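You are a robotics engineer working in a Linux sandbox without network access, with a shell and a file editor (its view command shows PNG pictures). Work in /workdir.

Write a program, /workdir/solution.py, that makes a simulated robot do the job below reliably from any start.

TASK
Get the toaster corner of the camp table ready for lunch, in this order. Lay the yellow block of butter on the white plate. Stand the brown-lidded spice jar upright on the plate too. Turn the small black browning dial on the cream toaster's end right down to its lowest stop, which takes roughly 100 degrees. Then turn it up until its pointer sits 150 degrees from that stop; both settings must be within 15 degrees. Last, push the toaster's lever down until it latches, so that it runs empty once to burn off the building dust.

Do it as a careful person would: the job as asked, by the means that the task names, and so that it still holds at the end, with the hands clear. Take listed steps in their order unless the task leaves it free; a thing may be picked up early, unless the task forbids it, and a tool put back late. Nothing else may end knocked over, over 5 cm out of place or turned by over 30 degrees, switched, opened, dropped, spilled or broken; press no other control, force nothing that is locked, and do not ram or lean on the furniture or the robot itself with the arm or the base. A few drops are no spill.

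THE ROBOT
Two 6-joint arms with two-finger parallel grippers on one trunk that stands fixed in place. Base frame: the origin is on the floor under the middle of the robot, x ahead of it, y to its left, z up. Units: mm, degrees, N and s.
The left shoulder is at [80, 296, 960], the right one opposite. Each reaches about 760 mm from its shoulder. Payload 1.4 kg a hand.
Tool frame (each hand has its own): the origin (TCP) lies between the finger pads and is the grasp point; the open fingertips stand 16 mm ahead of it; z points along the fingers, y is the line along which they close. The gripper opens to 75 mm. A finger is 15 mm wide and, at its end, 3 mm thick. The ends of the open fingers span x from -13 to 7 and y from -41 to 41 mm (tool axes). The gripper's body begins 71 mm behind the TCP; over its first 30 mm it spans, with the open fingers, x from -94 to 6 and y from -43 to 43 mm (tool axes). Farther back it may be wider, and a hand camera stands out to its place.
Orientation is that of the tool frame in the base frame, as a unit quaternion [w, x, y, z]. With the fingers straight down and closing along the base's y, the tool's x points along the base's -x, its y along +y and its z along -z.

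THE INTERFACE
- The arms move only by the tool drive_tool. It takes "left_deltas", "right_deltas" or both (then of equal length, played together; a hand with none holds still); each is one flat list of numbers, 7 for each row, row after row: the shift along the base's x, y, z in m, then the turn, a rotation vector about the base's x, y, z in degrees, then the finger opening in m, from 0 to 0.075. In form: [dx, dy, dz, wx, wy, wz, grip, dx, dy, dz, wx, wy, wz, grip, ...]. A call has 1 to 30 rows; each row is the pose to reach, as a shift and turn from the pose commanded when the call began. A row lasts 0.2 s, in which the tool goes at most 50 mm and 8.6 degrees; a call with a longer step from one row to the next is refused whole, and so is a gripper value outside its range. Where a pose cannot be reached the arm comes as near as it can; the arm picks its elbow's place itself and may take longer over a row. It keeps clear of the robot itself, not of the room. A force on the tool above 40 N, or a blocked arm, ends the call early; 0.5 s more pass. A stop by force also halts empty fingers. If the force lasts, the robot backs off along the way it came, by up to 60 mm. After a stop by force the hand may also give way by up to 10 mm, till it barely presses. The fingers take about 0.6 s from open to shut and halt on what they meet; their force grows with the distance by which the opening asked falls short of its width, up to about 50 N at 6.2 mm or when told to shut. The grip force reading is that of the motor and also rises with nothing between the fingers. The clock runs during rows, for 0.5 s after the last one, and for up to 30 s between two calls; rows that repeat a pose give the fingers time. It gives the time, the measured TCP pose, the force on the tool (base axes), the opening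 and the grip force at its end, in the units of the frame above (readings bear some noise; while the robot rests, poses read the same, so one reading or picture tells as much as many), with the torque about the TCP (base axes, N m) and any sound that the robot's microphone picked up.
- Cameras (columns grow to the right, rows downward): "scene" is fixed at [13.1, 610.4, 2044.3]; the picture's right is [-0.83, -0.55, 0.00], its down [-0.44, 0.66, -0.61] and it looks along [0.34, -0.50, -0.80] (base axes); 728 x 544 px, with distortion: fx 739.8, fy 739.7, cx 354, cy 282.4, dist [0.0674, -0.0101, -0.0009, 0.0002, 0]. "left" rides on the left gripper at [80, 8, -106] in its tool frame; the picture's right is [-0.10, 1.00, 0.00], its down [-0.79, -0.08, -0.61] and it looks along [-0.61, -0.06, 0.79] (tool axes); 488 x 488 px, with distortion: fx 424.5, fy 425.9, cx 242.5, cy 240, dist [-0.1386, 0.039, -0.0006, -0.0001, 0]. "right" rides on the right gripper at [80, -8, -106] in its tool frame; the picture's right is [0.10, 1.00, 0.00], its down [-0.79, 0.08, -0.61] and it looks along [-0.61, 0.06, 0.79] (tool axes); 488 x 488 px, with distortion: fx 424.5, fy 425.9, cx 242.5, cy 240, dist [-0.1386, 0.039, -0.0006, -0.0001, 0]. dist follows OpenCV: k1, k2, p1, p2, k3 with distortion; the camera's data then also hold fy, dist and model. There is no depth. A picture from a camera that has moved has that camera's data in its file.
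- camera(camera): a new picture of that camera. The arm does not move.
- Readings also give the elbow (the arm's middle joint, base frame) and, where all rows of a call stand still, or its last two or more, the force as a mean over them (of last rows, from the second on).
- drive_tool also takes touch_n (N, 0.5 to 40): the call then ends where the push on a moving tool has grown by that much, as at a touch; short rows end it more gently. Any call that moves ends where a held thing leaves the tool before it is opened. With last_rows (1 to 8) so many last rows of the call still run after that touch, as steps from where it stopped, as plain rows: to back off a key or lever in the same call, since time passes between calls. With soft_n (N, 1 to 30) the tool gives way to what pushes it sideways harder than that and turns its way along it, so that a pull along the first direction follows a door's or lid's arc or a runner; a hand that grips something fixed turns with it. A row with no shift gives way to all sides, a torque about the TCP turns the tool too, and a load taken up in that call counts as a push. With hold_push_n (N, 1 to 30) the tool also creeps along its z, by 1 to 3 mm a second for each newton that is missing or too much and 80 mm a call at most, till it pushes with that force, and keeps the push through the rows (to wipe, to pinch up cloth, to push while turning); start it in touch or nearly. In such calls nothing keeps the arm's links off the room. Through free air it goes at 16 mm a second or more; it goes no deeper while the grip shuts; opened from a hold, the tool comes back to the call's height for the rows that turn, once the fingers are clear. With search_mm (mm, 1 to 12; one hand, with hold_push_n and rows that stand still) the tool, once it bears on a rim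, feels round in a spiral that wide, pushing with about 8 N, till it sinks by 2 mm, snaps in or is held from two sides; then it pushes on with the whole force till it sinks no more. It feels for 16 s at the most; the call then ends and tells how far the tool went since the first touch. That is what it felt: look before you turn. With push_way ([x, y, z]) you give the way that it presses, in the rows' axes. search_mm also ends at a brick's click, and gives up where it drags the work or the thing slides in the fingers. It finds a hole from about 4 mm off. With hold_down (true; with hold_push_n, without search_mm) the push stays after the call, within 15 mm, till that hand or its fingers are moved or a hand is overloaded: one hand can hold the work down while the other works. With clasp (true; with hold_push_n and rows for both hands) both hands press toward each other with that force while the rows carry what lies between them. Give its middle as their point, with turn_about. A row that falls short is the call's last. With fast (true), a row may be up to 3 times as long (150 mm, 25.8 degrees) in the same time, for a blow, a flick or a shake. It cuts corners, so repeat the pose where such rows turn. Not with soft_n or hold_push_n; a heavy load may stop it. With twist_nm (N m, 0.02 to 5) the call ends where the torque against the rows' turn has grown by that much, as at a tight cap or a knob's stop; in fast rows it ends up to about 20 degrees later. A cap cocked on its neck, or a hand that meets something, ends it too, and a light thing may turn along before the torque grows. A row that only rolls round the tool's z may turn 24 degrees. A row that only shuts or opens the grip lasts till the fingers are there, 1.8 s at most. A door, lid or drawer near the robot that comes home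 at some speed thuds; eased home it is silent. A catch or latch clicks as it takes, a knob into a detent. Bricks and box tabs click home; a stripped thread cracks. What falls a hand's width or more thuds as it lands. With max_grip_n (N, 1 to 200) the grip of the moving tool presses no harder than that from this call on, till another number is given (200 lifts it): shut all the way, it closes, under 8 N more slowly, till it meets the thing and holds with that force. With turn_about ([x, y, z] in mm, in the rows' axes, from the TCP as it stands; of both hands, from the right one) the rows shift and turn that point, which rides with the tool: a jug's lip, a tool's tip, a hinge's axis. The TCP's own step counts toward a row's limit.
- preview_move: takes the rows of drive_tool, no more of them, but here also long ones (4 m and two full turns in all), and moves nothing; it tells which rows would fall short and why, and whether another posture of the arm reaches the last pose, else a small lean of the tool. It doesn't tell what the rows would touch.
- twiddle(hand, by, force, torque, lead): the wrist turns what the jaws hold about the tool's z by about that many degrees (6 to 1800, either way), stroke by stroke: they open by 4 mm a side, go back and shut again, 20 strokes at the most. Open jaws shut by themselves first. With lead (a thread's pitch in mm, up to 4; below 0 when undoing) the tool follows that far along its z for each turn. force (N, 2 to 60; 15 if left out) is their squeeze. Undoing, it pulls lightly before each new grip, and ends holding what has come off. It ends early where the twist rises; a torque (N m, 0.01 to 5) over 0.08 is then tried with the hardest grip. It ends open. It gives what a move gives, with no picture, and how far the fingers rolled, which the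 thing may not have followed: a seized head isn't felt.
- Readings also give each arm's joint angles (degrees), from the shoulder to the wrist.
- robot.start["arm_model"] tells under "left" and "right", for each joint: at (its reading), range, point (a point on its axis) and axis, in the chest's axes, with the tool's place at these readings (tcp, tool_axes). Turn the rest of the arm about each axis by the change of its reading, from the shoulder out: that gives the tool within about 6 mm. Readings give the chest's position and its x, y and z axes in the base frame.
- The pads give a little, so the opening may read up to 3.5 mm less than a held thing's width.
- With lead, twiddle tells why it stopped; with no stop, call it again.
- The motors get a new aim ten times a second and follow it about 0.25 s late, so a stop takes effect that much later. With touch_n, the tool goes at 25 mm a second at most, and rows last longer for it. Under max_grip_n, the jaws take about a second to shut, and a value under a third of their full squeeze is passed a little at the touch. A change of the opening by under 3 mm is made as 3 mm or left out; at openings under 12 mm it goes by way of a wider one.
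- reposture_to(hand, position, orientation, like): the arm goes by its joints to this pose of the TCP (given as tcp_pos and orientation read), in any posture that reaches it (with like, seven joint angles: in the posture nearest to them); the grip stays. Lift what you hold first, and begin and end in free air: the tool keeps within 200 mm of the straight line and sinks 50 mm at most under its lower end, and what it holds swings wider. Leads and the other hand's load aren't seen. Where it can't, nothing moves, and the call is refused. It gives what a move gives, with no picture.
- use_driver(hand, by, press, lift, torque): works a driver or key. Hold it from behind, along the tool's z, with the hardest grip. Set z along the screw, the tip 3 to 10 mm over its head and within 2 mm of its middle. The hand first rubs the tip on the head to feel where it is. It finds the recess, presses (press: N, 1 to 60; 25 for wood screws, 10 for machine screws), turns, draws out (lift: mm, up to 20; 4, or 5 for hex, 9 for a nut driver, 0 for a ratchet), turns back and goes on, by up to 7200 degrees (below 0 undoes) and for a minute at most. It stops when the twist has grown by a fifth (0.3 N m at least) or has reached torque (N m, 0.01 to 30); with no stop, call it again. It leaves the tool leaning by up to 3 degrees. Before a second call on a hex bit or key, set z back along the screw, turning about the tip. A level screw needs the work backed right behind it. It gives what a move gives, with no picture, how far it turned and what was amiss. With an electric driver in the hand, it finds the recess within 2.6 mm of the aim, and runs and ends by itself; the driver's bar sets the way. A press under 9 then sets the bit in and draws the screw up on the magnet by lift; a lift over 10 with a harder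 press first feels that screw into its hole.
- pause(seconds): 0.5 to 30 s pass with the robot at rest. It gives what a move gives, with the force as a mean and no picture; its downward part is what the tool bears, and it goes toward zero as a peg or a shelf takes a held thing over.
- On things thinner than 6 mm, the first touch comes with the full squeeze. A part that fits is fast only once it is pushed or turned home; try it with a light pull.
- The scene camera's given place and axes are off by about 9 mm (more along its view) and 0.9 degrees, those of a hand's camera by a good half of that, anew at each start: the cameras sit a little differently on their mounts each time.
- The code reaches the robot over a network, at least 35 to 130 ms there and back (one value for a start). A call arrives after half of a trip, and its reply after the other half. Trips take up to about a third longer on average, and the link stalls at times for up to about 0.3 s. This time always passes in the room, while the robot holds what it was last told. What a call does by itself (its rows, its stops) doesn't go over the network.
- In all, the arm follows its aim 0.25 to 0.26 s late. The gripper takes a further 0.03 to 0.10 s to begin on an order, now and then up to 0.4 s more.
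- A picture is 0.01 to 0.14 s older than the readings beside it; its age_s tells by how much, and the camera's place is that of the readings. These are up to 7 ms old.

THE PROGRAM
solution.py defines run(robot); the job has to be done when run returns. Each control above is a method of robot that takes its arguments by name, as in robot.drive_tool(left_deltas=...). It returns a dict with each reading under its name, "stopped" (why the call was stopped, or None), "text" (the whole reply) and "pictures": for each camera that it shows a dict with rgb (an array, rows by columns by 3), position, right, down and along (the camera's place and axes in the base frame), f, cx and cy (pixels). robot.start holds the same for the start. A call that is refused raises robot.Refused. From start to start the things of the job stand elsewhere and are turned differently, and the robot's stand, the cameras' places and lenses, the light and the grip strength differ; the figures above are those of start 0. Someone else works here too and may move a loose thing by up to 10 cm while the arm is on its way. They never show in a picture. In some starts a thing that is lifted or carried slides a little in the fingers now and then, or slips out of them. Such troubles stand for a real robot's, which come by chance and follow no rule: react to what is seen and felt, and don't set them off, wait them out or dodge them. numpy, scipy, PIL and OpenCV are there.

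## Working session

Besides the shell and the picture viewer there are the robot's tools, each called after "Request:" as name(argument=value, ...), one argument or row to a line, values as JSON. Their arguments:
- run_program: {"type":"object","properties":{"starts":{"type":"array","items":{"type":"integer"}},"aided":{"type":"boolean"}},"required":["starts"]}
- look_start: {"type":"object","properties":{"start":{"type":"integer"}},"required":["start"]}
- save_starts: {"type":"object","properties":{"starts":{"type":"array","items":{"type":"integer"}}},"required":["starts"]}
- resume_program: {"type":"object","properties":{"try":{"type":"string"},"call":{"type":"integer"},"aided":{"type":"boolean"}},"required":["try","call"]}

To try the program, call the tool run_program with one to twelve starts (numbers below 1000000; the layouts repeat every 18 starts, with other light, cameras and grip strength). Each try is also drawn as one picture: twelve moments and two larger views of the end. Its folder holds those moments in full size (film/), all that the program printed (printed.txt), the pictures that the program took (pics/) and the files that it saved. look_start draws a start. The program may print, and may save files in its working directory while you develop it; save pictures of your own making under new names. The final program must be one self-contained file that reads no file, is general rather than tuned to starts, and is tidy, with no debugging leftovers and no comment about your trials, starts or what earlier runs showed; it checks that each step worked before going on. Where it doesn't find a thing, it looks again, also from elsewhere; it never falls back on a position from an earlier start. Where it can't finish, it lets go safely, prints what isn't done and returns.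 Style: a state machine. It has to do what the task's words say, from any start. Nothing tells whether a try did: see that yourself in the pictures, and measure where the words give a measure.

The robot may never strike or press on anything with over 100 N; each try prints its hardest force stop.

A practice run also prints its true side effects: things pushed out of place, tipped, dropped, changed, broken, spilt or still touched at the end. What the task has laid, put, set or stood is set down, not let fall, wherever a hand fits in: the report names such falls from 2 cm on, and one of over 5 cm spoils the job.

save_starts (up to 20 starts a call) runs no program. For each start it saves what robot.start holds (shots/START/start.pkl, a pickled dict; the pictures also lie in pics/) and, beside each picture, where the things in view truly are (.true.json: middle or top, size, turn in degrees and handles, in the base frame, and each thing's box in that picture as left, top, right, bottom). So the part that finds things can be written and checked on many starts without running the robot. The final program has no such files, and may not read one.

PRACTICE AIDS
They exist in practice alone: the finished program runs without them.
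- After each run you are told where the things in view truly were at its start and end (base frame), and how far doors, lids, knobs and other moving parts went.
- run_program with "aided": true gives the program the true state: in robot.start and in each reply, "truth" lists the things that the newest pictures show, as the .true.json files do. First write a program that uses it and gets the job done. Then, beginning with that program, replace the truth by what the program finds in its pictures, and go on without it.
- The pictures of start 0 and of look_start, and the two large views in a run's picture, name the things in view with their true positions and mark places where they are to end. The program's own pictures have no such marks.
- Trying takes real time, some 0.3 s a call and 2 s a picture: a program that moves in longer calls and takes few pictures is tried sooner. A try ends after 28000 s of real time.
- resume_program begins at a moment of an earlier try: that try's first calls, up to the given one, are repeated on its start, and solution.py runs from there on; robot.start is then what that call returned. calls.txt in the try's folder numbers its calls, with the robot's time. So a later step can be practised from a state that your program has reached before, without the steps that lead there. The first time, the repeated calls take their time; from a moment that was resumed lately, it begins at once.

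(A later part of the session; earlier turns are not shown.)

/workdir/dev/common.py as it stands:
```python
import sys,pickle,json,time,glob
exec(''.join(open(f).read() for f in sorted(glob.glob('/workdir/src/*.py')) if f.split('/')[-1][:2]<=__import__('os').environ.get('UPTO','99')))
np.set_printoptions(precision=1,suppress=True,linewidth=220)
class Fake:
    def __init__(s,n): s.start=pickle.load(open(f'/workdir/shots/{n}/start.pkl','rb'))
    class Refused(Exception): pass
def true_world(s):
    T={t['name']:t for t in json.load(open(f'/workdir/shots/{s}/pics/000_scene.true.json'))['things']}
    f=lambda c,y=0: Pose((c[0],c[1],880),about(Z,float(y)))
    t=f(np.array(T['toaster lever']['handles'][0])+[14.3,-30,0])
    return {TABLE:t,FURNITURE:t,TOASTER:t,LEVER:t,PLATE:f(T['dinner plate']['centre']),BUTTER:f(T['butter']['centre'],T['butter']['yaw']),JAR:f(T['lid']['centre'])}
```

```bash
cd /workdir; grep -n -A14 "PICK jar" runs/053_start1048/notes.txt | cut -c1-175 | head -36; for s in 1053 1059 1056; do grep -A11 "== PRESS_LEVER" runs/053_start$s/notes.txt | cut -c1-220 | sed 's/dq \[[^]]*\]//' | head -24; done
```

```text
62:[45] == PICK jar right 24 goal [478.9 156.5 886. ]
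63-[47]  r t105 n48 at [ 491. -111.  970.] off [ 3.2 -3.7 -5.  -0.7  0.2 -0.5] dq [ 11.4  56.4 -24.6 -63.7 -32.3 -20.9] strain [-0.   0.   0.1 -0.1 -0.6 -0.1] F [-4. -1. -1.] 
64-[48]   locate brown 1 (array([522.1, -57.2, 872.1]), 5.9, [1.0, 0.6])
65-[48]   correct right by [ 7.3  1.   8.4 -0.4  0.2  0. ] error [-12.6  23.2  13.4   0.2  -5.4   1.6]
66-[49]  r t106 n1 at [ 491. -101.  968.] off [-2.8 -0.6 -2.8 -0.   0.6  0.3] dq [ 1.1 -0.4  3.2 -4.1 -0.   1.2] strain [ 0.1 -0.1 -0.2 -0.2  0.1  0.1] F [ 4. -0.  0.] gap 75.
67-[50]  r t107 n4 at [514. -76. 956.] off [ 1.4  0.5  2.7  0.3 -0.5 -0.3] dq [ 2.7  6.1 -4.2 -3.6  2.4  2.2] strain [ 0.1  0.1 -0.2  0.4 -0.2 -0.3] F [-5. -1.  0.] gap 75.0 0
68-[51]   locate brown 1 (array([536. , -45.2, 880.5]), 5.9, [1.0, 0.63])
69-[51] TROUBLE in pick the jar is 13 mm from where it was
70-[51] == RECOVER
71-[52]  r t108 n2 at [514. -75. 956.] off [-0.7  0.4  0.1 -0.2 -0.1 -0.1] dq [0. 0. 0. 0. 0. 0.] strain [-0.1  0.1 -0.3  0.6 -0.3 -0.5] F [-3. -2.  1.] gap 75.0 0.0
72-[53]  r t111 n11 at [ 473. -126. 1003.] off [ 0.1 -0.4  0.3  0.  -0.3 -0.4] dq [ -6.  -13.4   5.5  10.3  -4.6  -4.5] strain [-0.   0.3 -0.5  0.6 -0.3 -0.3] F [5. 2. 1.] gap
73-[53] == PARK
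74-[55]  r t122 n45 at [ 162. -276. 1003.] off [-2.1  0.7  2.   0.1  0.1  0.2] dq [ -9.4 -48.1  19.3  62.2  33.9  21.2] strain [-0.3  0.5 -0.1 -0.1 -0.2 -0.3] F [1. 1. 1.] gap
75-[55] == SURVEY
76-[56]   locate dark 3 (array([654.4,  33.4, 879.9]), -0.1, [1.0, 0.93])
--
81:[57] == PICK jar right 24 goal [478.9 156.5 886. ]
82-[59]  r t134 n48 at [ 489. -111.  970.] off [ 0.3 -2.9 -5.3 -0.2  0.4 -0.2] dq [ 11.2  54.8 -20.7 -66.8 -33.3 -20.9] strain [ 0.1  0.1 -0.4  0.1 -0.2 -0.1] F [-4. -1. -2.] 
83-[60]   locate brown 1 (array([531.8, -49.9, 880.2]), 6.7, [1.0, 0.74])
84-[60]   correct right by [-2.6 -6.5  0.1 -0.3  0.2  0. ] error [-15.1  16.7  13.5  -0.1  -5.2   1.6]
85-[61]  r t135 n2 at [ 493. -101.  971.] off [-1.1 -0.1  1.  -0.2 -0.1  0.1] dq [ 1.9  1.7 -1.6 -1.5  1.3  1.5] strain [ 0.   0.1 -0.3 -0.  -0.1 -0. ] F [-4. -1. -0.] gap 75.
86-[62]  r t137 n4 at [513. -77. 953.] off [ 0.4 -0.1 -0.4 -0.2 -0.1  0.1] dq [ 2.5  6.4 -4.1 -3.4  1.9  2.1] strain [-0.  -0.  -0.2 -0.1 -0.2  0.2] F [-9. -1.  0.] gap 75.0 0
87-[63]   locate brown 1 (array([534.9, -50.7, 880.7]), 6.7, [1.0, 0.54])
88-[63]   correct right by [-5.7 -5.8 -0.6 -0.2  0.2  0. ] error [-20.9  10.9  12.9  -0.3  -5.1   1.6]
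89-[64]  r t138 n4 at [528. -58. 939.] off [-0.9 -1.1  1.4 -0.  -0.1  0.3] dq [ 2.4  6.3 -5.8 -1.8  1.9  2. ] strain [ 0.1 -0.1  0.1 -0.4  0.2  0.4] F [-7. -3.  0.] gap 75.0 0
90-[65]  r t142 n8 at [531. -57. 942.] off [ 2.9  0.9  2.3  0.4 -0.7 -0.5] dq [0. 0. 0. 0. 0. 0.] strain [ 0.1 -0.1 -0.   0.7 -0.1 -0.2] F [-3. -2. -0.] gap 41.8 23.3
91-[67]  r t144 n3 at [529. -58. 942.] off [-3.1 -1.3 -4.1 -0.6  0.9 -0.1] dq [ 0.  -0.4 -0.6  1.  -0.   0. ] strain [ 0.1 -0.3  0.1 -0.2 -0.2 -0.2] F [ 0.  0. -4.] gap 41.8 2
92-[68]   locate bright 1 (array([494.3, 191.3, 886.3]), -2.0, [0.9, 0.99])
93-[68]   locate yellow 1 (array([498.4, 219.8, 888.7]), 170.5, [1.0, 0.96])
94-[68] == CARRY
95-[69]  r t146 n8 at [471.  17. 942.] off [-2.9 -2.2 -4.3 -0.8  0.5  0.4] dq [13.  -4.8  7.  -5.9 12.7  9.7] strain [ 0.1 -0.3 -0.3 -0.9 -0.1  0.5] F [ 5.  2. -0.] gap 41.8 2
[146] == PRESS_LEVER
[147]  r t300 n3 at [ 581.  -37. 1058.] off [-1.3 -0.9  4.2  0.3 -0.7  0.2]  strain [ 0.   0.6 -0.9  1.   0.1 -0. ] F [5. 5. 3.] gap 0.0 34.8
[148]  r t301 n3 at [ 584.  -35. 1056.] off [ 1.7  1.1 10.4  0.6 -1.5 -0.2]  strain [-0.1  1.1 -0.4  1.7 -0.3  0.1] F [ 0. -0.  4.] gap 0.0 35.4
[149]  r t302 n3 at [ 587.  -36. 1055.] off [ 4.   0.1 11.3  1.2 -1.6 -0.4]  strain [ 0.1  1.3  0.5  2.5 -0.4 -0.1] F [0. 0. 5.] gap 0.0 34.9
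[150]  r t304 n3 at [ 586.  -33. 1054.] off [ 3.7  3.2 10.1  1.1 -1.9 -0. ]  strain [ 0.   1.4  1.1  4.  -0.5 -0.1] F [4. 2. 8.] gap 0.0 35.5
[151]  r t305 n3 at [ 586.  -35. 1047.] off [ 3.3  0.8  5.3  0.7 -1.3 -0.1]  strain [ 0.1  1.6  1.   5.5 -0.6  0. ] F [6. 4. 7.] gap 0.0 35.4
[152] TROUBLE in follow the right arm was stopped: stopped in row 22 (right hand): the force on the tool passed its limit at 40 N (the readings are from after the stop); the commanded pose is now the measured one
[152] TROUBLE in press_lever the right arm was stopped: stopped in row 22 (right hand): the force on the tool passed its limit at 40 N (the readings are from after the stop); the commanded pose is now the measured one
[152] == RECOVER
[153]  r t311 n2 at [582. -35. 981.] off [-2.5  0.8 -2.4 -0.3  0.9  0.7]  strain [-0.   0.1  0.1 -1.   0.7  0.2] F [1. 1. 1.] gap 74.5 0.1
[154]  r t314 n11 at [ 511.  -34. 1016.] off [-4.2  0.5 -9.6 -0.7  2.3  1.4]  strain [ 0.1 -0.3 -0.1 -1.7  1.7  0.2] F [5. 3. 1.] gap 74.5 0.0
[154] == PARK
[139] == PRESS_LEVER
[140]  r t279 n2 at [ 632.  -55. 1063.] off [ 3.7  0.4  9.6  1.1 -1.5 -0.3]  strain [-0.   0.4 -0.3  1.5 -0.1 -0.3] F [1. 0. 1.] gap 0.0 40.9
[141]  r t280 n3 at [ 629.  -54. 1063.] off [ 0.3  2.1 11.6  0.6 -1.4  0.1]  strain [-0.2  0.8  0.5  1.8 -0.2 -0.2] F [8. 4. 5.] gap 0.0 40.9
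[142]  r t281 n3 at [ 630.  -57. 1060.] off [ 2.1 -1.1  9.6  0.8 -1.5 -0.1]  strain [-0.   1.5  0.4  3.  -0.1 -0.1] F [-2. -0.  4.] gap 0.0 40.4
[143]  r t282 n3 at [ 630.  -55. 1055.] off [ 2.   0.5  6.8  0.6 -1.2 -0.3]  strain [-0.   1.7  0.6  4.  -0.4 -0.2] F [4. 3. 6.] gap 0.0 40.3
[144]  r t284 n3 at [ 632.  -54. 1050.] off [ 3.5  1.9  7.1  0.7 -1.5 -0.1]  strain [-0.1  1.6  1.   5.3 -0.6 -0.1] F [9. 5. 9.] gap 0.0 40.9
[145] TROUBLE in follow the right arm was stopped: stopped in row 17 (right hand): the force on the tool passed its limit at 43 N (the readings are from after the stop); the commanded pose is now the measured one
[145] TROUBLE in press_lever the right arm was stopped: stopped in row 17 (right hand): the force on the tool passed its limit at 43 N (the readings are from after the stop); the commanded pose is now the measured one
[145] == RECOVER
[146]  r t289 n2 at [624. -58. 985.] off [-4.5 -1.3 -8.1 -0.9  1.7  0.3]  strain [-0.   0.  -0.4 -1.5  0.3  0.1] F [2. 1. 1.] gap 74.9 0.0
[147]  r t292 n11 at [ 552.  -59. 1013.] off [ -4.7  -1.  -16.1  -1.1   3.1   0.6]  strain [ 0.1 -0.8  0.  -2.6  1.1 -0.4] F [ 1. -0. -1.] gap 74.9 0.2
[147] == PARK
[162] == PRESS_LEVER
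[163]  l t326 n3 at [ 680.   77. 1055.] off [ 1.6 -0.7  4.7 -0.3 -1.1 -0.2]  strain [0.1 0.1 0.3 0.5 0.4 0.1] F [ 8. -4.  2.] gap 0.0 39.8
[164]  l t327 n3 at [ 680.   76. 1054.] off [ 2.3 -1.4 11.  -1.  -2.1  0.5]  strain [-0.1  0.3  0.5  2.4 -0.3 -0. ] F [ 5. -3.  3.] gap 0.0 40.0
[165]  l t328 n3 at [ 681.   77. 1052.] off [ 3.  -0.2 10.2 -0.8 -2.   0.2]  strain [-0.   0.5  0.7  4.2 -0.4  0.1] F [ 6. -2.  4.] gap 0.0 39.7
[166]  l t330 n3 at [ 679.   76. 1046.] off [ 0.5 -1.3  6.1 -0.5 -0.8 -0.1]  strain [-0.1  0.7  0.8  4.7 -0.3  0. ] F [ 7. -3.  4.] gap 0.0 39.6
[167]  l t331 n3 at [ 680.   78. 1043.] off [ 2.2  1.2  9.2 -0.5 -1.3  0.2]  strain [ 0.   0.9  1.3  5.5 -0.4  0.1] F [ 6. -4.  5.] gap 0.0 40.1
[168]  l t332 n3 at [ 678.   75. 1037.] off [ 0.1 -2.   5.2 -0.6 -0.7 -0.2]  strain [-0.1  1.2  1.4  5.9 -0.2 -0.1] F [-2.  1.  3.] gap 0.0 40.2
[169]  l t339 n30 at [ 684.   77. 1052.] off [ 5.7 -0.1 37.3 -2.4 -5.5  0.4]  strain [ 0.1  1.3  1.3  3.1 -0.2 -0.1] F [-1.  0.  3.] gap 0.0 40.1
[170]  l t340 n2 at [ 677.   75. 1053.] off [-1.1 -1.8 -7.6  0.4  0.8 -0.2]  strain [-0.   1.   0.8  3.  -0.2 -0. ] F [-9.  5. -1.] gap 0.0 39.9
[171]  l t342 n10 at [ 605.   80. 1077.] off [ 0.9  0.2 -3.1  0.3  0.6 -0.2]  strain [ 0.1 -0.4  0.4 -0.6  0.4  0.1] F [ 6. -2.  3.] gap 0.0 40.0
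[171] == PARK
[173]  l t355 n59 at [163. 325. 986.] off [ 1.   1.3 -0.   0.3 -1.2 -0.2]  strain [ 0.4  0.6 -0.   0.1  0.2  0.6] F [ 1. -2.  2.] gap 74.5 0.2
--
[187] == PRESS_LEVER
[188]  l t380 n3 at [ 680.   77. 1054.] off [ 2.3 -0.7  3.8 -0.  -1.  -0.1]  strain [0.1 0.1 0.4 0.8 0.4 0.1] F [-5.  2.  2.] gap 0.0 36.8
[189]  l t382 n3 at [ 680.   76. 1055.] off [ 1.6 -1.5 12.7 -0.8 -1.8  0.1]  strain [-0.   0.5  0.9  2.   0.2  0.1] F [ 8. -4.  2.] gap 0.0 36.8
[190]  l t383 n3 at [ 681.   77. 1053.] off [ 2.5 -0.2 10.1 -1.  -2.   0.3]  strain [-0.   0.8  0.7  4.  -0.   0. ] F [ 2. -2.  6.] gap 0.0 36.2
[191]  l t384 n3 at [ 679.   77. 1049.] off [ 0.7 -0.4  7.7 -0.5 -1.1 -0. ]  strain [-0.   1.2  0.7  4.9 -0.   0.1] F [-1.  0.  3.] gap 0.0 36.8
[192]  l t385 n3 at [ 679.   77. 1046.] off [ 1.1 -0.1  9.  -0.5 -1.2 -0. ]  strain [ 0.   1.6  1.   5.6 -0.   0.1] F [ 2. -1.  6.] gap 0.0 36.7
[193]  l t392 n30 at [ 678.   76. 1006.] off [-0.4 -1.2 -8.5  0.3  1.1  0.1]  strain [-0.1 -0.4  0.3 -0.9  0.2 -0.6] F [-4.  1. -2.] gap 0.0 36.2
[194]  l t393 n4 at [ 680.   78. 1064.] off [ 1.4  0.9  3.5  0.1 -0.7 -0. ]  strain [ 0.  -0.3  0.4 -0.2  0.2 -0.2] F [-1.  1. -4.] gap 0.0 36.6
[195]  l t396 n10 at [ 606.   83. 1086.] off [ 0.2 -0.1 -2.8  0.5  0.5 -0.2]  strain [ 0.  -0.3  0.2 -0.5  0.2  0.3] F [ 6. -2.  2.] gap 0.0 36.7
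[195] == PARK
[197]  l t409 n59 at [163. 324. 986.] off [ 0.5  1.1 -0.3  0.2 -0.9  0.3]  strain [ 0.3  0.6 -0.2  0.   0.   0.3] F [ 1. -0.  2.] gap 74.5 0.0
```

```bash
cd /workdir && COLS=4 python3 dev/overlay.py runs/053_start1048 /tmp/o.png 48 51 60 63
```

```text
(no output)
```

View /tmp/o.png

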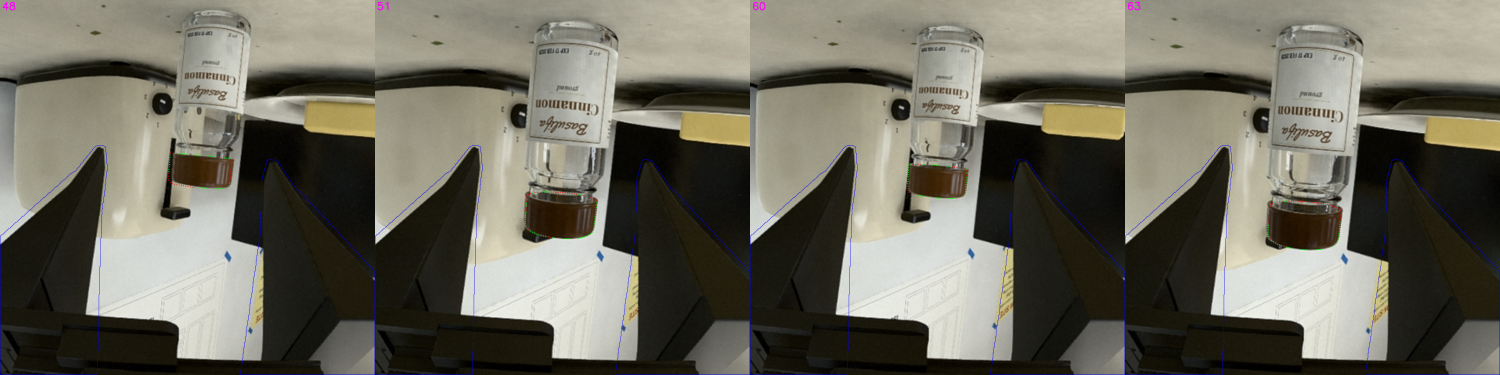

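Request:
run_program(
  starts=[1060,1061,1062,1063,1064,1065,1066,1067,1068,1069,1070,1071],
)

```text
start 1060: the program ran to its end; ended at 367 s after 185 calls; force stops 0; side effects: none; picture: runs/054_start1060/film.png
truly, at the start (base frame, mm): butter middle [487.0, -97.0, 898.0], turned 95.0 degrees; dinner plate middle [500.0, 123.0, 892.0], turned 178.0 degrees; spice jar middle [537.0, -207.0, 930.0], turned 65.0 degrees; toaster browning dial middle [662.0, -80.0, 918.0], turned to 100.0 degrees (shut 0.0, open 250.0); toaster lever middle [771.0, -50.0, 1006.0], slid to -0.0 (shut 0.0, open 76.0); microwave door middle [408.0, 556.0, 1021.0], turned to 0.0 degrees (shut 0.0, open 100.0); microwave power dial middle [380.0, 327.0, 1074.0], turned to 180.0 degrees (shut 0.0, open 180.0); microwave timer dial middle [380.0, 327.0, 977.0], turned to 0.0 degrees (shut 0.0, open 300.0); lid middle [537.0, -207.0, 974.0], turned 65.0 degrees; microwave turntable middle [573.0, 548.0, 928.0], turned to 0.0 degrees (shut 0.0, open 90.0)
truly, at the end (base frame, mm): butter middle [473.0, 135.0, 904.0], turned 58.0 degrees; dinner plate middle [500.0, 123.0, 892.0], turned 178.0 degrees; spice jar middle [540.0, 104.0, 936.0], turned 118.0 degrees; toaster browning dial middle [661.0, -79.0, 918.0], turned to 150.2 degrees (shut 0.0, open 250.0); toaster lever middle [771.0, -50.0, 931.0], slid to 75.4 (shut 0.0, open 76.0); microwave timer dial middle [380.0, 327.0, 977.0], turned to 0.0 degrees (shut 0.0, open 300.0); microwave power dial middle [380.0, 327.0, 1074.0], turned to 180.0 degrees (shut 0.0, open 180.0); microwave door middle [408.0, 556.0, 1021.0], turned to 0.0 degrees (shut 0.0, open 100.0); lid middle [540.0,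 104.0, 981.0], turned 118.0 degrees
truly, parts that move: toaster browning dial turns from 0 (shut) to 250 (open) degrees: 100 at the start, -0 to 151.4 on the way, 150.2 at the end; toaster lever slides from 0 (shut) to 76 (open) mm: -0 at the start, -0 to 75.4 on the way, 75.4 at the end; microwave door turns from 0 (shut) to 100 (open) degrees: 0 at the start, 0 to 0 on the way, 0 at the end; microwave power dial turns from 0 (shut) to 180 (open) degrees: 180 at the start, 180 to 180 on the way, 180 at the end; microwave timer dial turns from 0 (shut) to 300 (open) degrees: 0 at the start, 0 to 0 on the way, 0 at the end; microwave turntable turns from 0 (shut) to 90 (open) degrees: 0 at the start, 0 to 0 on the way, 0 at the end; toaster cancel button slides from 0 (shut) to 2 (open) mm: -0 at the start, -0 to -0 on the way, -0 at the end
done: butter laid on the plate
done: spice jar stood on the plate
done: dial turned down to its stop
done: dial turned up by 150 degrees
done: lever latched

start 1061: the program ran to its end; ended at 401 s after 203 calls; force stops 0; side effects: none; picture: runs/054_start1061/film.png
truly, at the start (base frame, mm): butter middle [542.0, 11.0, 898.0], turned -139.0 degrees; dinner plate middle [510.0, 230.0, 892.0], turned 180.0 degrees; spice jar middle [426.0, -117.0, 930.0], turned -4.0 degrees; toaster browning dial middle [662.0, 20.0, 918.0], turned to 100.0 degrees (shut 0.0, open 250.0); toaster lever middle [771.0, 50.0, 1006.0], slid to -0.0 (shut 0.0, open 76.0); lid middle [426.0, -117.0, 974.0], turned -4.0 degrees; microwave power dial middle [380.0, 426.0, 1074.0], turned to 180.0 degrees (shut 0.0, open 180.0); microwave door middle [408.0, 656.0, 1021.0], turned to 0.0 degrees (shut 0.0, open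 100.0); slice of bread middle [588.0, 418.0, 1157.0]; toaster cancel button middle [665.0, 80.0, 918.0], slid to -0.0 (shut 0.0, open 2.0); green hand towel middle [689.0, -472.0, 913.0], its own corners [[818.0, -299.0, 913.0], [576.0, -296.0, 913.0], [567.0, -637.0, 913.0], [810.0, -640.0, 913.0]], 100% lying open
truly, at the end (base frame, mm): butter middle [508.0, 256.0, 904.0], turned -171.0 degrees; dinner plate middle [510.0, 230.0, 892.0], turned -180.0 degrees; spice jar middle [513.0, 189.0, 936.0], turned 57.0 degrees; toaster browning dial middle [661.0, 20.0, 918.0], turned to 150.2 degrees (shut 0.0, open 250.0); toaster lever middle [771.0, 50.0, 931.0], slid to 75.4 (shut 0.0, open 76.0); microwave timer dial middle [380.0, 426.0, 977.0], turned to 0.0 degrees (shut 0.0, open 300.0); microwave power dial middle [380.0, 426.0, 1074.0], turned to 180.0 degrees (shut 0.0, open 180.0); lid middle [513.0, 189.0, 981.0], turned 57.0 degrees; microwave door middle [408.0, 656.0, 1021.0], turned to 0.0 degrees (shut 0.0, open 100.0)
truly, parts that move: toaster browning dial turns from 0 (shut) to 250 (open) degrees: 100 at the start, 0 to 150.3 on the way, 150.2 at the end; toaster lever slides from 0 (shut) to 76 (open) mm: -0 at the start, -0 to 75.4 on the way, 75.4 at the end; microwave power dial turns from 0 (shut) to 180 (open) degrees: 180 at the start, 180 to 180 on the way, 180 at the end; microwave door turns from 0 (shut) to 100 (open) degrees: 0 at the start, 0 to 0 on the way, 0 at the end; toaster cancel button slides from 0 (shut) to 2 (open) mm: -0 at the start, -0 to -0 on the way, -0 at the end; microwave timer dial turns from 0 (shut) to 300 (open) degrees: 0 at the start, 0 to 0 on the way, 0 at the end
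done: butter laid on the plate
the jar is set down again: it has slid in the fingers
done: spice jar stood on the plate
done: dial turned down to its stop
done: dial turned up by 150 degrees
done: lever latched

start 1062: the program ran to its end; ended at 363 s after 174 calls; force stops 0; side effects: none; picture: runs/054_start1062/film.png
truly, at the start (base frame, mm): butter middle [467.0, -68.0, 898.0], turned -169.0 degrees; dinner plate middle [460.0, 180.0, 892.0], turned 180.0 degrees; spice jar middle [463.0, -194.0, 930.0], turned -106.0 degrees; toaster browning dial middle [612.0, -30.0, 918.0], turned to 100.0 degrees (shut 0.0, open 250.0); toaster lever middle [721.0, 0.0, 1006.0], slid to -0.0 (shut 0.0, open 76.0); microwave timer dial middle [330.0, 377.0, 977.0], turned to 0.0 degrees (shut 0.0, open 300.0); lid middle [463.0, -194.0, 974.0], turned -106.0 degrees; microwave power dial middle [330.0, 377.0, 1074.0], turned to 180.0 degrees (shut 0.0, open 180.0); toaster cancel button middle [615.0, 30.0, 918.0], slid to -0.0 (shut 0.0, open 2.0); microwave door middle [358.0, 606.0, 1021.0], turned to 0.0 degrees (shut 0.0, open 100.0); green hand towel middle [639.0, -522.0, 913.0], its own corners [[768.0, -349.0, 913.0], [526.0, -346.0, 913.0], [517.0, -687.0, 913.0], [760.0, -690.0, 913.0]], 100% lying open; slice of bread middle [580.0, 481.0, 1157.0]
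truly, at the end (base frame, mm): butter middle [455.0, 212.0, 904.0], turned -170.0 degrees; dinner plate middle [460.0, 180.0, 892.0], turned 180.0 degrees; spice jar middle [458.0, 137.0, 936.0], turned -93.0 degrees; toaster browning dial middle [611.0, -29.0, 918.0], turned to 149.9 degrees (shut 0.0, open 250.0); toaster lever middle [721.0, 0.0, 931.0], slid to 75.4 (shut 0.0, open 76.0); microwave timer dial middle [330.0, 377.0, 977.0], turned to 0.0 degrees (shut 0.0, open 300.0); microwave power dial middle [330.0, 377.0, 1074.0], turned to 180.0 degrees (shut 0.0, open 180.0); lid middle [458.0, 137.0, 981.0], turned -93.0 degrees; microwave door middle [358.0, 606.0, 1021.0], turned to 0.0 degrees (shut 0.0, open 100.0)
truly, parts that move: toaster browning dial turns from 0 (shut) to 250 (open) degrees: 100 at the start, -0 to 152.1 on the way, 149.9 at the end; toaster lever slides from 0 (shut) to 76 (open) mm: -0 at the start, -0 to 75.4 on the way, 75.4 at the end; microwave timer dial turns from 0 (shut) to 300 (open) degrees: 0 at the start, 0 to 0 on the way, 0 at the end; microwave power dial turns from 0 (shut) to 180 (open) degrees: 180 at the start, 180 to 180 on the way, 180 at the end; toaster cancel button slides from 0 (shut) to 2 (open) mm: -0 at the start, -0 to -0 on the way, -0 at the end; microwave door turns from 0 (shut) to 100 (open) degrees: 0 at the start, 0 to 0 on the way, 0 at the end
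PICK: the left arm was stopped: stopped in row 4 (left hand): the held thing left the tool; the commanded pose is now the measured one
done: butter laid on the plate
done: spice jar stood on the plate
done: dial turned down to its stop
done: dial turned up by 150 degrees
done: lever latched

start 1063: the program ran to its end; ended at 489 s after 225 calls; force stops 0; side effects: none; picture: runs/054_start1063/film.png
truly, at the start (base frame, mm): butter middle [546.0, -80.0, 898.0], turned -129.0 degrees; dinner plate middle [498.0, 170.0, 892.0], turned 175.0 degrees; spice jar middle [443.0, -101.0, 930.0], turned 147.0 degrees; toaster browning dial middle [662.0, -30.0, 918.0], turned to 100.0 degrees (shut 0.0, open 250.0); toaster lever middle [771.0, 0.0, 1006.0], slid to -0.0 (shut 0.0, open 76.0); microwave power dial middle [380.0, 377.0, 1074.0], turned to 180.0 degrees (shut 0.0, open 180.0); lid middle [443.0, -101.0, 974.0], turned 147.0 degrees; microwave door middle [408.0, 606.0, 1021.0], turned to 0.0 degrees (shut 0.0, open 100.0); toaster cancel button middle [665.0, 30.0, 918.0], slid to -0.0 (shut 0.0, open 2.0)
truly, at the end (base frame, mm): butter middle [476.0, 199.0, 904.0], turned -138.0 degrees; dinner plate middle [498.0, 170.0, 892.0], turned 175.0 degrees; spice jar middle [526.0, 149.0, 936.0], turned -155.0 degrees; toaster browning dial middle [662.0, -29.0, 918.0], turned to 150.4 degrees (shut 0.0, open 250.0); toaster lever middle [771.0, 1.0, 931.0], slid to 75.4 (shut 0.0, open 76.0); microwave timer dial middle [380.0, 377.0, 977.0], turned to 0.0 degrees (shut 0.0, open 300.0); microwave power dial middle [380.0, 377.0, 1074.0], turned to 180.0 degrees (shut 0.0, open 180.0); lid middle [526.0, 149.0,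 981.0], turned -155.0 degrees; microwave door middle [408.0, 606.0, 1021.0], turned to 0.0 degrees (shut 0.0, open 100.0)
truly, parts that move: toaster browning dial turns from 0 (shut) to 250 (open) degrees: 100 at the start, 0 to 150.5 on the way, 150.4 at the end; toaster lever slides from 0 (shut) to 76 (open) mm: -0 at the start, -0 to 75.4 on the way, 75.4 at the end; microwave power dial turns from 0 (shut) to 180 (open) degrees: 180 at the start, 180 to 180 on the way, 180 at the end; microwave door turns from 0 (shut) to 100 (open) degrees: 0 at the start, 0 to 0 on the way, 0 at the end; toaster cancel button slides from 0 (shut) to 2 (open) mm: -0 at the start, -0 to -0 on the way, -0 at the end; microwave timer dial turns from 0 (shut) to 300 (open) degrees: 0 at the start, 0 to 0 on the way, 0 at the end
PICK: the right arm was stopped: stopped in row 4 (right hand): the held thing left the tool; the commanded pose is now the measured one
PICK: the right arm was stopped: stopped in row 4 (right hand): the held thing left the tool; the commanded pose is now the measured one
done: butter laid on the plate
done: spice jar stood on the plate
done: dial turned down to its stop
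done: dial turned up by 150 degrees
done: lever latched

start 1064: the program ran to its end; ended at 387 s after 189 calls; force stops 1, the hardest at 58 N; side effects: none; picture: runs/054_start1064/film.png
truly, at the start (base frame, mm): butter middle [453.0, -17.0, 898.0], turned -126.0 degrees; dinner plate middle [510.0, 230.0, 892.0], turned 180.0 degrees; spice jar middle [451.0, -152.0, 930.0], turned -156.0 degrees; toaster browning dial middle [662.0, 20.0, 918.0], turned to 100.0 degrees (shut 0.0, open 250.0); toaster lever middle [771.0, 50.0, 1006.0], slid to -0.0 (shut 0.0, open 76.0); microwave timer dial middle [380.0, 426.0, 977.0], turned to 0.0 degrees (shut 0.0, open 300.0); lid middle [451.0, -152.0, 974.0], turned -156.0 degrees; microwave power dial middle [380.0, 426.0, 1074.0], turned to 180.0 degrees (shut 0.0, open 180.0); slice of bread middle [469.0, 531.0, 1157.0]; green hand towel middle [689.0, -472.0, 913.0], its own corners [[818.0, -299.0, 913.0], [576.0, -296.0, 913.0], [567.0, -637.0, 913.0], [810.0, -640.0, 913.0]], 100% lying open; toaster cancel button middle [665.0, 80.0, 918.0], slid to -0.0 (shut 0.0, open 2.0)
truly, at the end (base frame, mm): butter middle [507.0, 259.0, 904.0], turned -161.0 degrees; dinner plate middle [510.0, 231.0, 892.0], turned 180.0 degrees; spice jar middle [526.0, 197.0, 936.0], turned -153.0 degrees; toaster browning dial middle [661.0, 21.0, 918.0], turned to 150.2 degrees (shut 0.0, open 250.0); toaster lever middle [771.0, 50.0, 931.0], slid to 75.4 (shut 0.0, open 76.0); microwave timer dial middle [380.0, 426.0, 977.0], turned to 0.0 degrees (shut 0.0, open 300.0); microwave power dial middle [380.0, 426.0, 1074.0], turned to 180.0 degrees (shut 0.0, open 180.0); lid middle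 [526.0, 197.0, 981.0], turned -153.0 degrees; slice of bread middle [469.0, 531.0, 1157.0]
truly, parts that move: toaster browning dial turns from 0 (shut) to 250 (open) degrees: 100 at the start, 0 to 151.8 on the way, 150.2 at the end; toaster lever slides from 0 (shut) to 76 (open) mm: -0 at the start, -0 to 75.4 on the way, 75.4 at the end; microwave timer dial turns from 0 (shut) to 300 (open) degrees: 0 at the start, 0 to 0 on the way, 0 at the end; microwave power dial turns from 0 (shut) to 180 (open) degrees: 180 at the start, 180 to 180 on the way, 180 at the end; toaster cancel button slides from 0 (shut) to 2 (open) mm: -0 at the start, -0 to -0 on the way, -0 at the end; microwave door turns from 0 (shut) to 100 (open) degrees: 0 at the start, 0 to 0 on the way, 0 at the end
done: butter laid on the plate
done: spice jar stood on the plate
done: dial turned down to its stop
done: dial turned up by 150 degrees
PRESS_LEVER: the left arm was stopped: stopped in row 22 (left hand): the force on the tool passed its limit at 58 N (the readings are from after the stop); the commanded pose is now the measured one
done: lever latched

start 1065: the program ran to its end; ended at 543 s after 257 calls; force stops 0; side effects: none; picture: runs/054_start1065/film.png
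truly, at the start (base frame, mm): butter middle [570.0, 25.0, 898.0], turned 102.0 degrees; dinner plate middle [560.0, 230.0, 892.0], turned 180.0 degrees; spice jar middle [482.0, -154.0, 930.0], turned 131.0 degrees; toaster browning dial middle [712.0, 20.0, 918.0], turned to 100.0 degrees (shut 0.0, open 250.0); toaster lever middle [821.0, 50.0, 1006.0], slid to -0.0 (shut 0.0, open 76.0); microwave timer dial middle [430.0, 426.0, 977.0], turned to 0.0 degrees (shut 0.0, open 300.0); lid middle [482.0, -154.0, 974.0], turned 131.0 degrees; microwave power dial middle [430.0, 426.0, 1074.0], turned to 180.0 degrees (shut 0.0, open 180.0); microwave door middle [458.0, 656.0, 1021.0], turned to 0.0 degrees (shut 0.0, open 100.0)
truly, at the end (base frame, mm): butter middle [567.0, 256.0, 904.0], turned -179.0 degrees; dinner plate middle [560.0, 230.0, 892.0], turned -180.0 degrees; spice jar middle [572.0, 180.0, 936.0], turned -175.0 degrees; toaster browning dial middle [711.0, 19.0, 918.0], turned to 150.0 degrees (shut 0.0, open 250.0); toaster lever middle [821.0, 50.0, 931.0], slid to 75.4 (shut 0.0, open 76.0); microwave timer dial middle [430.0, 426.0, 977.0], turned to 0.0 degrees (shut 0.0, open 300.0); microwave power dial middle [430.0, 426.0, 1074.0], turned to 180.0 degrees (shut 0.0, open 180.0); lid middle [572.0, 180.0, 981.0], turned -175.0 degrees
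truly, parts that move: toaster browning dial turns from 0 (shut) to 250 (open) degrees: 100 at the start, -0 to 151.7 on the way, 150 at the end; toaster lever slides from 0 (shut) to 76 (open) mm: -0 at the start, -0 to 75.4 on the way, 75.4 at the end; microwave timer dial turns from 0 (shut) to 300 (open) degrees: 0 at the start, 0 to 0 on the way, 0 at the end; microwave power dial turns from 0 (shut) to 180 (open) degrees: 180 at the start, 180 to 180 on the way, 180 at the end; microwave door turns from 0 (shut) to 100 (open) degrees: 0 at the start, 0 to 0 on the way, 0 at the end; toaster cancel button slides from 0 (shut) to 2 (open) mm: -0 at the start, -0 to -0 on the way, -0 at the end; microwave turntable turns from 0 (shut) to 90 (open) degrees: 0 at the start, 0 to 0 on the way, 0 at the end
PICK: the left arm was stopped: stopped in row 4 (left hand): the held thing left the tool; the commanded pose is now the measured one
PICK: the left arm was stopped: stopped in row 4 (left hand): the held thing left the tool; the commanded pose is now the measured one
done: butter laid on the plate
done: spice jar stood on the plate
done: dial turned down to its stop
done: dial turned up by 150 degrees
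done: lever latched

start 1066: the program ran to its end; ended at 342 s after 167 calls; force stops 0; side effects: none; picture: runs/054_start1066/film.png
truly, at the start (base frame, mm): butter middle [439.0, -37.0, 898.0], turned -13.0 degrees; dinner plate middle [512.0, 184.0, 892.0], turned 93.0 degrees; spice jar middle [543.0, -68.0, 930.0], turned -31.0 degrees; toaster browning dial middle [662.0, 20.0, 918.0], turned to 100.0 degrees (shut 0.0, open 250.0); toaster lever middle [771.0, 50.0, 1006.0], slid to -0.0 (shut 0.0, open 76.0); microwave power dial middle [380.0, 426.0, 1074.0], turned to 180.0 degrees (shut 0.0, open 180.0); lid middle [543.0, -68.0, 974.0], turned -31.0 degrees; microwave door middle [408.0, 656.0, 1021.0], turned to 0.0 degrees (shut 0.0, open 100.0); toaster cancel button middle [665.0, 80.0, 918.0], slid to -0.0 (shut 0.0, open 2.0)
truly, at the end (base frame, mm): butter middle [519.0, 211.0, 904.0], turned -10.0 degrees; dinner plate middle [512.0, 184.0, 892.0], turned 93.0 degrees; spice jar middle [497.0, 155.0, 936.0], turned -31.0 degrees; toaster browning dial middle [660.0, 18.0, 918.0], turned to 150.5 degrees (shut 0.0, open 250.0); toaster lever middle [770.0, 49.0, 931.0], slid to 75.4 (shut 0.0, open 76.0); microwave timer dial middle [380.0, 426.0, 977.0], turned to 0.0 degrees (shut 0.0, open 300.0); microwave power dial middle [380.0, 426.0, 1074.0], turned to 180.0 degrees (shut 0.0, open 180.0); lid middle [497.0, 155.0, 981.0], turned -31.0 degrees; microwave door middle [408.0, 656.0, 1021.0], turned to 0.0 degrees (shut 0.0, open 100.0)
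truly, parts that move: toaster browning dial turns from 0 (shut) to 250 (open) degrees: 100 at the start, -0 to 150.7 on the way, 150.5 at the end; toaster lever slides from 0 (shut) to 76 (open) mm: -0 at the start, -0 to 75.4 on the way, 75.4 at the end; microwave power dial turns from 0 (shut) to 180 (open) degrees: 180 at the start, 180 to 180 on the way, 180 at the end; microwave door turns from 0 (shut) to 100 (open) degrees: 0 at the start, 0 to 0 on the way, 0 at the end; toaster cancel button slides from 0 (shut) to 2 (open) mm: -0 at the start, -0 to -0 on the way, -0 at the end; microwave timer dial turns from 0 (shut) to 300 (open) degrees: 0 at the start, 0 to 0 on the way, 0 at the end
done: butter laid on the plate
done: spice jar stood on the plate
done: dial turned down to its stop
done: dial turned up by 150 degrees
done: lever latched

start 1067: the program ran to its end; ended at 315 s after 151 calls; force stops 0; side effects: none; picture: runs/054_start1067/film.png
truly, at the start (base frame, mm): butter middle [435.0, -113.0, 898.0], turned -56.0 degrees; dinner plate middle [466.0, 120.0, 892.0], turned 90.0 degrees; spice jar middle [400.0, -242.0, 930.0], turned -9.0 degrees; toaster browning dial middle [612.0, -80.0, 918.0], turned to 100.0 degrees (shut 0.0, open 250.0); toaster lever middle [721.0, -50.0, 1006.0], slid to -0.0 (shut 0.0, open 76.0); microwave power dial middle [330.0, 327.0, 1074.0], turned to 180.0 degrees (shut 0.0, open 180.0); microwave timer dial middle [330.0, 327.0, 977.0], turned to 0.0 degrees (shut 0.0, open 300.0); slice of bread middle [538.0, 332.0, 1157.0]; lid middle [400.0, -242.0, 974.0], turned -9.0 degrees; slice of bread middle [537.0, 472.0, 1157.0]; microwave door middle [358.0, 556.0, 1021.0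], turned to 0.0 degrees (shut 0.0, open 100.0); green hand towel middle [639.0, -572.0, 913.0], its own corners [[768.0, -399.0, 913.0], [526.0, -396.0, 913.0], [517.0, -737.0, 913.0], [760.0, -740.0, 913.0]], 100% lying open
truly, at the end (base frame, mm): butter middle [476.0, 147.0, 904.0], turned -20.0 degrees; dinner plate middle [466.0, 120.0, 892.0], turned 90.0 degrees; spice jar middle [452.0, 80.0, 936.0], turned -10.0 degrees; toaster browning dial middle [612.0, -79.0, 918.0], turned to 150.2 degrees (shut 0.0, open 250.0); toaster lever middle [721.0, -50.0, 931.0], slid to 75.4 (shut 0.0, open 76.0); lid middle [452.0, 80.0, 981.0], turned -10.0 degrees; slice of bread middle [538.0, 332.0, 1157.0]
truly, parts that move: toaster browning dial turns from 0 (shut) to 250 (open) degrees: 100 at the start, 0 to 150.3 on the way, 150.2 at the end; toaster lever slides from 0 (shut) to 76 (open) mm: -0 at the start, -0 to 75.4 on the way, 75.4 at the end; microwave power dial turns from 0 (shut) to 180 (open) degrees: 180 at the start, 180 to 180 on the way, 180 at the end; microwave timer dial turns from 0 (shut) to 300 (open) degrees: 0 at the start, 0 to 0 on the way, 0 at the end; microwave door turns from 0 (shut) to 100 (open) degrees: 0 at the start, 0 to 0 on the way, 0 at the end; toaster cancel button slides from 0 (shut) to 2 (open) mm: -0 at the start, -0 to -0 on the way, -0 at the end
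done: butter laid on the plate
done: spice jar stood on the plate
done: dial turned down to its stop
done: dial turned up by 150 degrees
done: lever latched

start 1068: the program ran to its end; ended at 354 s after 175 calls; force stops 0; side effects: none; picture: runs/054_start1068/film.png
truly, at the start (base frame, mm): butter middle [493.0, -107.0, 898.0], turned 67.0 degrees; dinner plate middle [473.0, 115.0, 892.0], turned -3.0 degrees; spice jar middle [518.0, -208.0, 930.0], turned 145.0 degrees; toaster browning dial middle [662.0, -30.0, 918.0], turned to 100.0 degrees (shut 0.0, open 250.0); toaster lever middle [771.0, 0.0, 1006.0], slid to -0.0 (shut 0.0, open 76.0); microwave timer dial middle [380.0, 377.0, 977.0], turned to 0.0 degrees (shut 0.0, open 300.0); microwave power dial middle [380.0, 377.0, 1074.0], turned to 180.0 degrees (shut 0.0, open 180.0); lid middle [518.0, -208.0, 974.0], turned 145.0 degrees; microwave door middle [408.0, 606.0, 1021.0], turned to 0.0 degrees (shut 0.0, open 100.0); toaster cancel button middle [665.0, 30.0, 918.0], slid to -0.0 (shut 0.0, open 2.0)
truly, at the end (base frame, mm): butter middle [457.0, 149.0, 904.0], turned 28.0 degrees; dinner plate middle [473.0, 119.0, 892.0], turned -4.0 degrees; spice jar middle [487.0, 93.0, 936.0], turned -167.0 degrees; toaster browning dial middle [661.0, -29.0, 918.0], turned to 150.0 degrees (shut 0.0, open 250.0); toaster lever middle [771.0, 1.0, 931.0], slid to 75.4 (shut 0.0, open 76.0); microwave timer dial middle [380.0, 377.0, 977.0], turned to 0.0 degrees (shut 0.0, open 300.0); microwave power dial middle [380.0, 377.0, 1074.0], turned to 180.0 degrees (shut 0.0, open 180.0); lid middle [487.0, 93.0, 981.0], turned -167.0 degrees; microwave door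 middle [408.0, 606.0, 1021.0], turned to 0.0 degrees (shut 0.0, open 100.0)
truly, parts that move: toaster browning dial turns from 0 (shut) to 250 (open) degrees: 100 at the start, 0 to 151.8 on the way, 150 at the end; toaster lever slides from 0 (shut) to 76 (open) mm: -0 at the start, -0 to 75.4 on the way, 75.4 at the end; microwave timer dial turns from 0 (shut) to 300 (open) degrees: 0 at the start, 0 to 0 on the way, 0 at the end; microwave power dial turns from 0 (shut) to 180 (open) degrees: 180 at the start, 180 to 180 on the way, 180 at the end; microwave door turns from 0 (shut) to 100 (open) degrees: 0 at the start, 0 to 0 on the way, 0 at the end; toaster cancel button slides from 0 (shut) to 2 (open) mm: -0 at the start, -0 to -0 on the way, -0 at the end
done: butter laid on the plate
done: spice jar stood on the plate
done: dial turned down to its stop
done: dial turned up by 150 degrees
done: lever latched

start 1069: the program ran to its end; ended at 318 s after 160 calls; force stops 0; side effects: none; picture: runs/054_start1069/film.png
truly, at the start (base frame, mm): butter middle [557.0, -110.0, 898.0], turned 168.0 degrees; dinner plate middle [568.0, 109.0, 892.0], turned 92.0 degrees; spice jar middle [596.0, -247.0, 930.0], turned 19.0 degrees; toaster browning dial middle [712.0, -80.0, 918.0], turned to 100.0 degrees (shut 0.0, open 250.0); toaster lever middle [821.0, -50.0, 1006.0], slid to -0.0 (shut 0.0, open 76.0); microwave timer dial middle [430.0, 327.0, 977.0], turned to 0.0 degrees (shut 0.0, open 300.0); microwave power dial middle [430.0, 327.0, 1074.0], turned to 180.0 degrees (shut 0.0, open 180.0); lid middle [596.0, -247.0, 974.0], turned 19.0 degrees; microwave door middle [458.0, 556.0, 1021.0], turned to 0.0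 degrees (shut 0.0, open 100.0); slice of bread middle [638.0, 329.0, 1157.0]; microwave turntable middle [623.0, 548.0, 928.0], turned to 0.0 degrees (shut 0.0, open 90.0)
truly, at the end (base frame, mm): butter middle [563.0, 134.0, 904.0], turned -170.0 degrees; dinner plate middle [568.0, 109.0, 892.0], turned 92.0 degrees; spice jar middle [572.0, 72.0, 936.0], turned 65.0 degrees; toaster browning dial middle [712.0, -80.0, 918.0], turned to 150.5 degrees (shut 0.0, open 250.0); toaster lever middle [821.0, -50.0, 931.0], slid to 75.4 (shut 0.0, open 76.0); microwave timer dial middle [430.0, 327.0, 977.0], turned to 0.0 degrees (shut 0.0, open 300.0); microwave power dial middle [430.0, 327.0, 1074.0], turned to 180.0 degrees (shut 0.0, open 180.0); microwave door middle [458.0, 556.0, 1021.0], turned to 0.0 degrees (shut 0.0, open 100.0)
truly, parts that move: toaster browning dial turns from 0 (shut) to 250 (open) degrees: 100 at the start, 0 to 150.6 on the way, 150.5 at the end; toaster lever slides from 0 (shut) to 76 (open) mm: -0 at the start, -0 to 75.4 on the way, 75.4 at the end; microwave timer dial turns from 0 (shut) to 300 (open) degrees: 0 at the start, 0 to 0 on the way, 0 at the end; microwave power dial turns from 0 (shut) to 180 (open) degrees: 180 at the start, 180 to 180 on the way, 180 at the end; microwave door turns from 0 (shut) to 100 (open) degrees: 0 at the start, 0 to 0 on the way, 0 at the end; microwave turntable turns from 0 (shut) to 90 (open) degrees: 0 at the start, 0 to 0 on the way, 0 at the end; toaster cancel button slides from 0 (shut) to 2 (open) mm: -0 at the start, -0 to -0 on the way, -0 at the end
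done: butter laid on the plate
done: spice jar stood on the plate
done: dial turned down to its stop
done: dial turned up by 150 degrees
done: lever latched

start 1070: the program ran to its end; ended at 331 s after 174 calls; force stops 0; side effects: none; picture: runs/054_start1070/film.png
truly, at the start (base frame, mm): butter middle [472.0, 0.0, 898.0], turned -153.0 degrees; dinner plate middle [510.0, 230.0, 892.0], turned 180.0 degrees; spice jar middle [449.0, -130.0, 930.0], turned 89.0 degrees; toaster browning dial middle [662.0, 20.0, 918.0], turned to 100.0 degrees (shut 0.0, open 250.0); toaster lever middle [771.0, 50.0, 1006.0], slid to -0.0 (shut 0.0, open 76.0); microwave timer dial middle [380.0, 426.0, 977.0], turned to 0.0 degrees (shut 0.0, open 300.0); lid middle [449.0, -130.0, 974.0], turned 89.0 degrees; microwave door middle [408.0, 656.0, 1021.0], turned to 0.0 degrees (shut 0.0, open 100.0); green hand towel middle [689.0, -472.0, 913.0], its own corners [[818.0, -299.0, 913.0], [576.0, -296.0, 913.0], [567.0, -637.0, 913.0], [810.0, -640.0, 913.0]], 100% lying open; toaster cancel button middle [665.0, 80.0, 918.0], slid to -0.0 (shut 0.0, open 2.0)
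truly, at the end (base frame, mm): butter middle [500.0, 252.0, 904.0], turned -160.0 degrees; dinner plate middle [510.0, 230.0, 892.0], turned -180.0 degrees; spice jar middle [518.0, 181.0, 936.0], turned 92.0 degrees; toaster browning dial middle [661.0, 19.0, 918.0], turned to 150.0 degrees (shut 0.0, open 250.0); toaster lever middle [770.0, 49.0, 931.0], slid to 75.4 (shut 0.0, open 76.0); microwave timer dial middle [380.0, 426.0, 977.0], turned to 0.0 degrees (shut 0.0, open 300.0); microwave power dial middle [380.0, 426.0, 1074.0], turned to 180.0 degrees (shut 0.0, open 180.0); lid middle [518.0, 181.0, 981.0], turned 92.0 degrees; microwave door middle [408.0, 656.0, 1021.0], turned to 0.0 degrees (shut 0.0, open 100.0)
truly, parts that move: toaster browning dial turns from 0 (shut) to 250 (open) degrees: 100 at the start, 0 to 153.5 on the way, 150 at the end; toaster lever slides from 0 (shut) to 76 (open) mm: -0 at the start, -0 to 75.4 on the way, 75.4 at the end; microwave timer dial turns from 0 (shut) to 300 (open) degrees: 0 at the start, 0 to 0 on the way, 0 at the end; microwave door turns from 0 (shut) to 100 (open) degrees: 0 at the start, 0 to 0 on the way, 0 at the end; toaster cancel button slides from 0 (shut) to 2 (open) mm: -0 at the start, -0 to -0 on the way, -0 at the end; microwave power dial turns from 0 (shut) to 180 (open) degrees: 180 at the start, 180 to 180 on the way, 180 at the end
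done: butter laid on the plate
done: spice jar stood on the plate
done: dial turned down to its stop
done: dial turned up by 150 degrees
done: lever latched

start 1071: the program ran to its end; ended at 316 s after 158 calls; force stops 0; side effects: none; picture: runs/054_start1071/film.png
truly, at the start (base frame, mm): butter middle [366.0, -152.0, 898.0], turned 36.0 degrees; dinner plate middle [460.0, 130.0, 892.0], turned 180.0 degrees; spice jar middle [482.0, -211.0, 930.0], turned -28.0 degrees; toaster browning dial middle [612.0, -80.0, 918.0], turned to 100.0 degrees (shut 0.0, open 250.0); toaster lever middle [721.0, -50.0, 1006.0], slid to -0.0 (shut 0.0, open 76.0); microwave power dial middle [330.0, 327.0, 1074.0], turned to 180.0 degrees (shut 0.0, open 180.0); microwave timer dial middle [330.0, 327.0, 977.0], turned to 0.0 degrees (shut 0.0, open 300.0); slice of bread middle [431.0, 431.0, 1157.0]; microwave door middle [358.0, 556.0, 1021.0], turned to 0.0 degrees (shut 0.0, open 100.0); slice of bread middle [431.0, 571.0, 1157.0]; lid middle [482.0, -211.0, 974.0], turned -28.0 degrees; green hand towel middle [639.0, -572.0, 913.0], its own corners [[768.0, -399.0, 913.0], [526.0, -396.0, 913.0], [517.0, -737.0, 913.0], [760.0, -740.0, 913.0]], 100% lying open
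truly, at the end (base frame, mm): butter middle [445.0, 154.0, 904.0], turned 38.0 degrees; dinner plate middle [460.0, 130.0, 892.0], turned -180.0 degrees; spice jar middle [496.0, 93.0, 936.0], turned 30.0 degrees; toaster browning dial middle [611.0, -79.0, 918.0], turned to 149.7 degrees (shut 0.0, open 250.0); toaster lever middle [721.0, -50.0, 931.0], slid to 75.4 (shut 0.0, open 76.0); microwave timer dial middle [330.0, 327.0, 977.0], turned to 0.0 degrees (shut 0.0, open 300.0); microwave power dial middle [330.0, 327.0, 1074.0], turned to 180.0 degrees (shut 0.0, open 180.0); microwave door middle [358.0, 556.0, 1021.0], turned to 0.0 degrees (shut 0.0, open 100.0); slice of bread middle [431.0, 431.0, 1157.0]; lid middle [496.0, 93.0, 981.0], turned 30.0 degrees; slice of bread middle [431.0, 571.0, 1157.0]
truly, parts that move: toaster browning dial turns from 0 (shut) to 250 (open) degrees: 100 at the start, 0 to 152.6 on the way, 149.7 at the end; toaster lever slides from 0 (shut) to 76 (open) mm: -0 at the start, -0 to 75.4 on the way, 75.4 at the end; microwave power dial turns from 0 (shut) to 180 (open) degrees: 180 at the start, 180 to 180 on the way, 180 at the end; microwave timer dial turns from 0 (shut) to 300 (open) degrees: 0 at the start, 0 to 0 on the way, 0 at the end; microwave door turns from 0 (shut) to 100 (open) degrees: 0 at the start, 0 to 0 on the way, 0 at the end; toaster cancel button slides from 0 (shut) to 2 (open) mm: -0 at the start, -0 to -0 on the way, -0 at the end
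done: butter laid on the plate
done: spice jar stood on the plate
done: dial turned down to its stop
done: dial turned up by 150 degrees
done: lever latched
```

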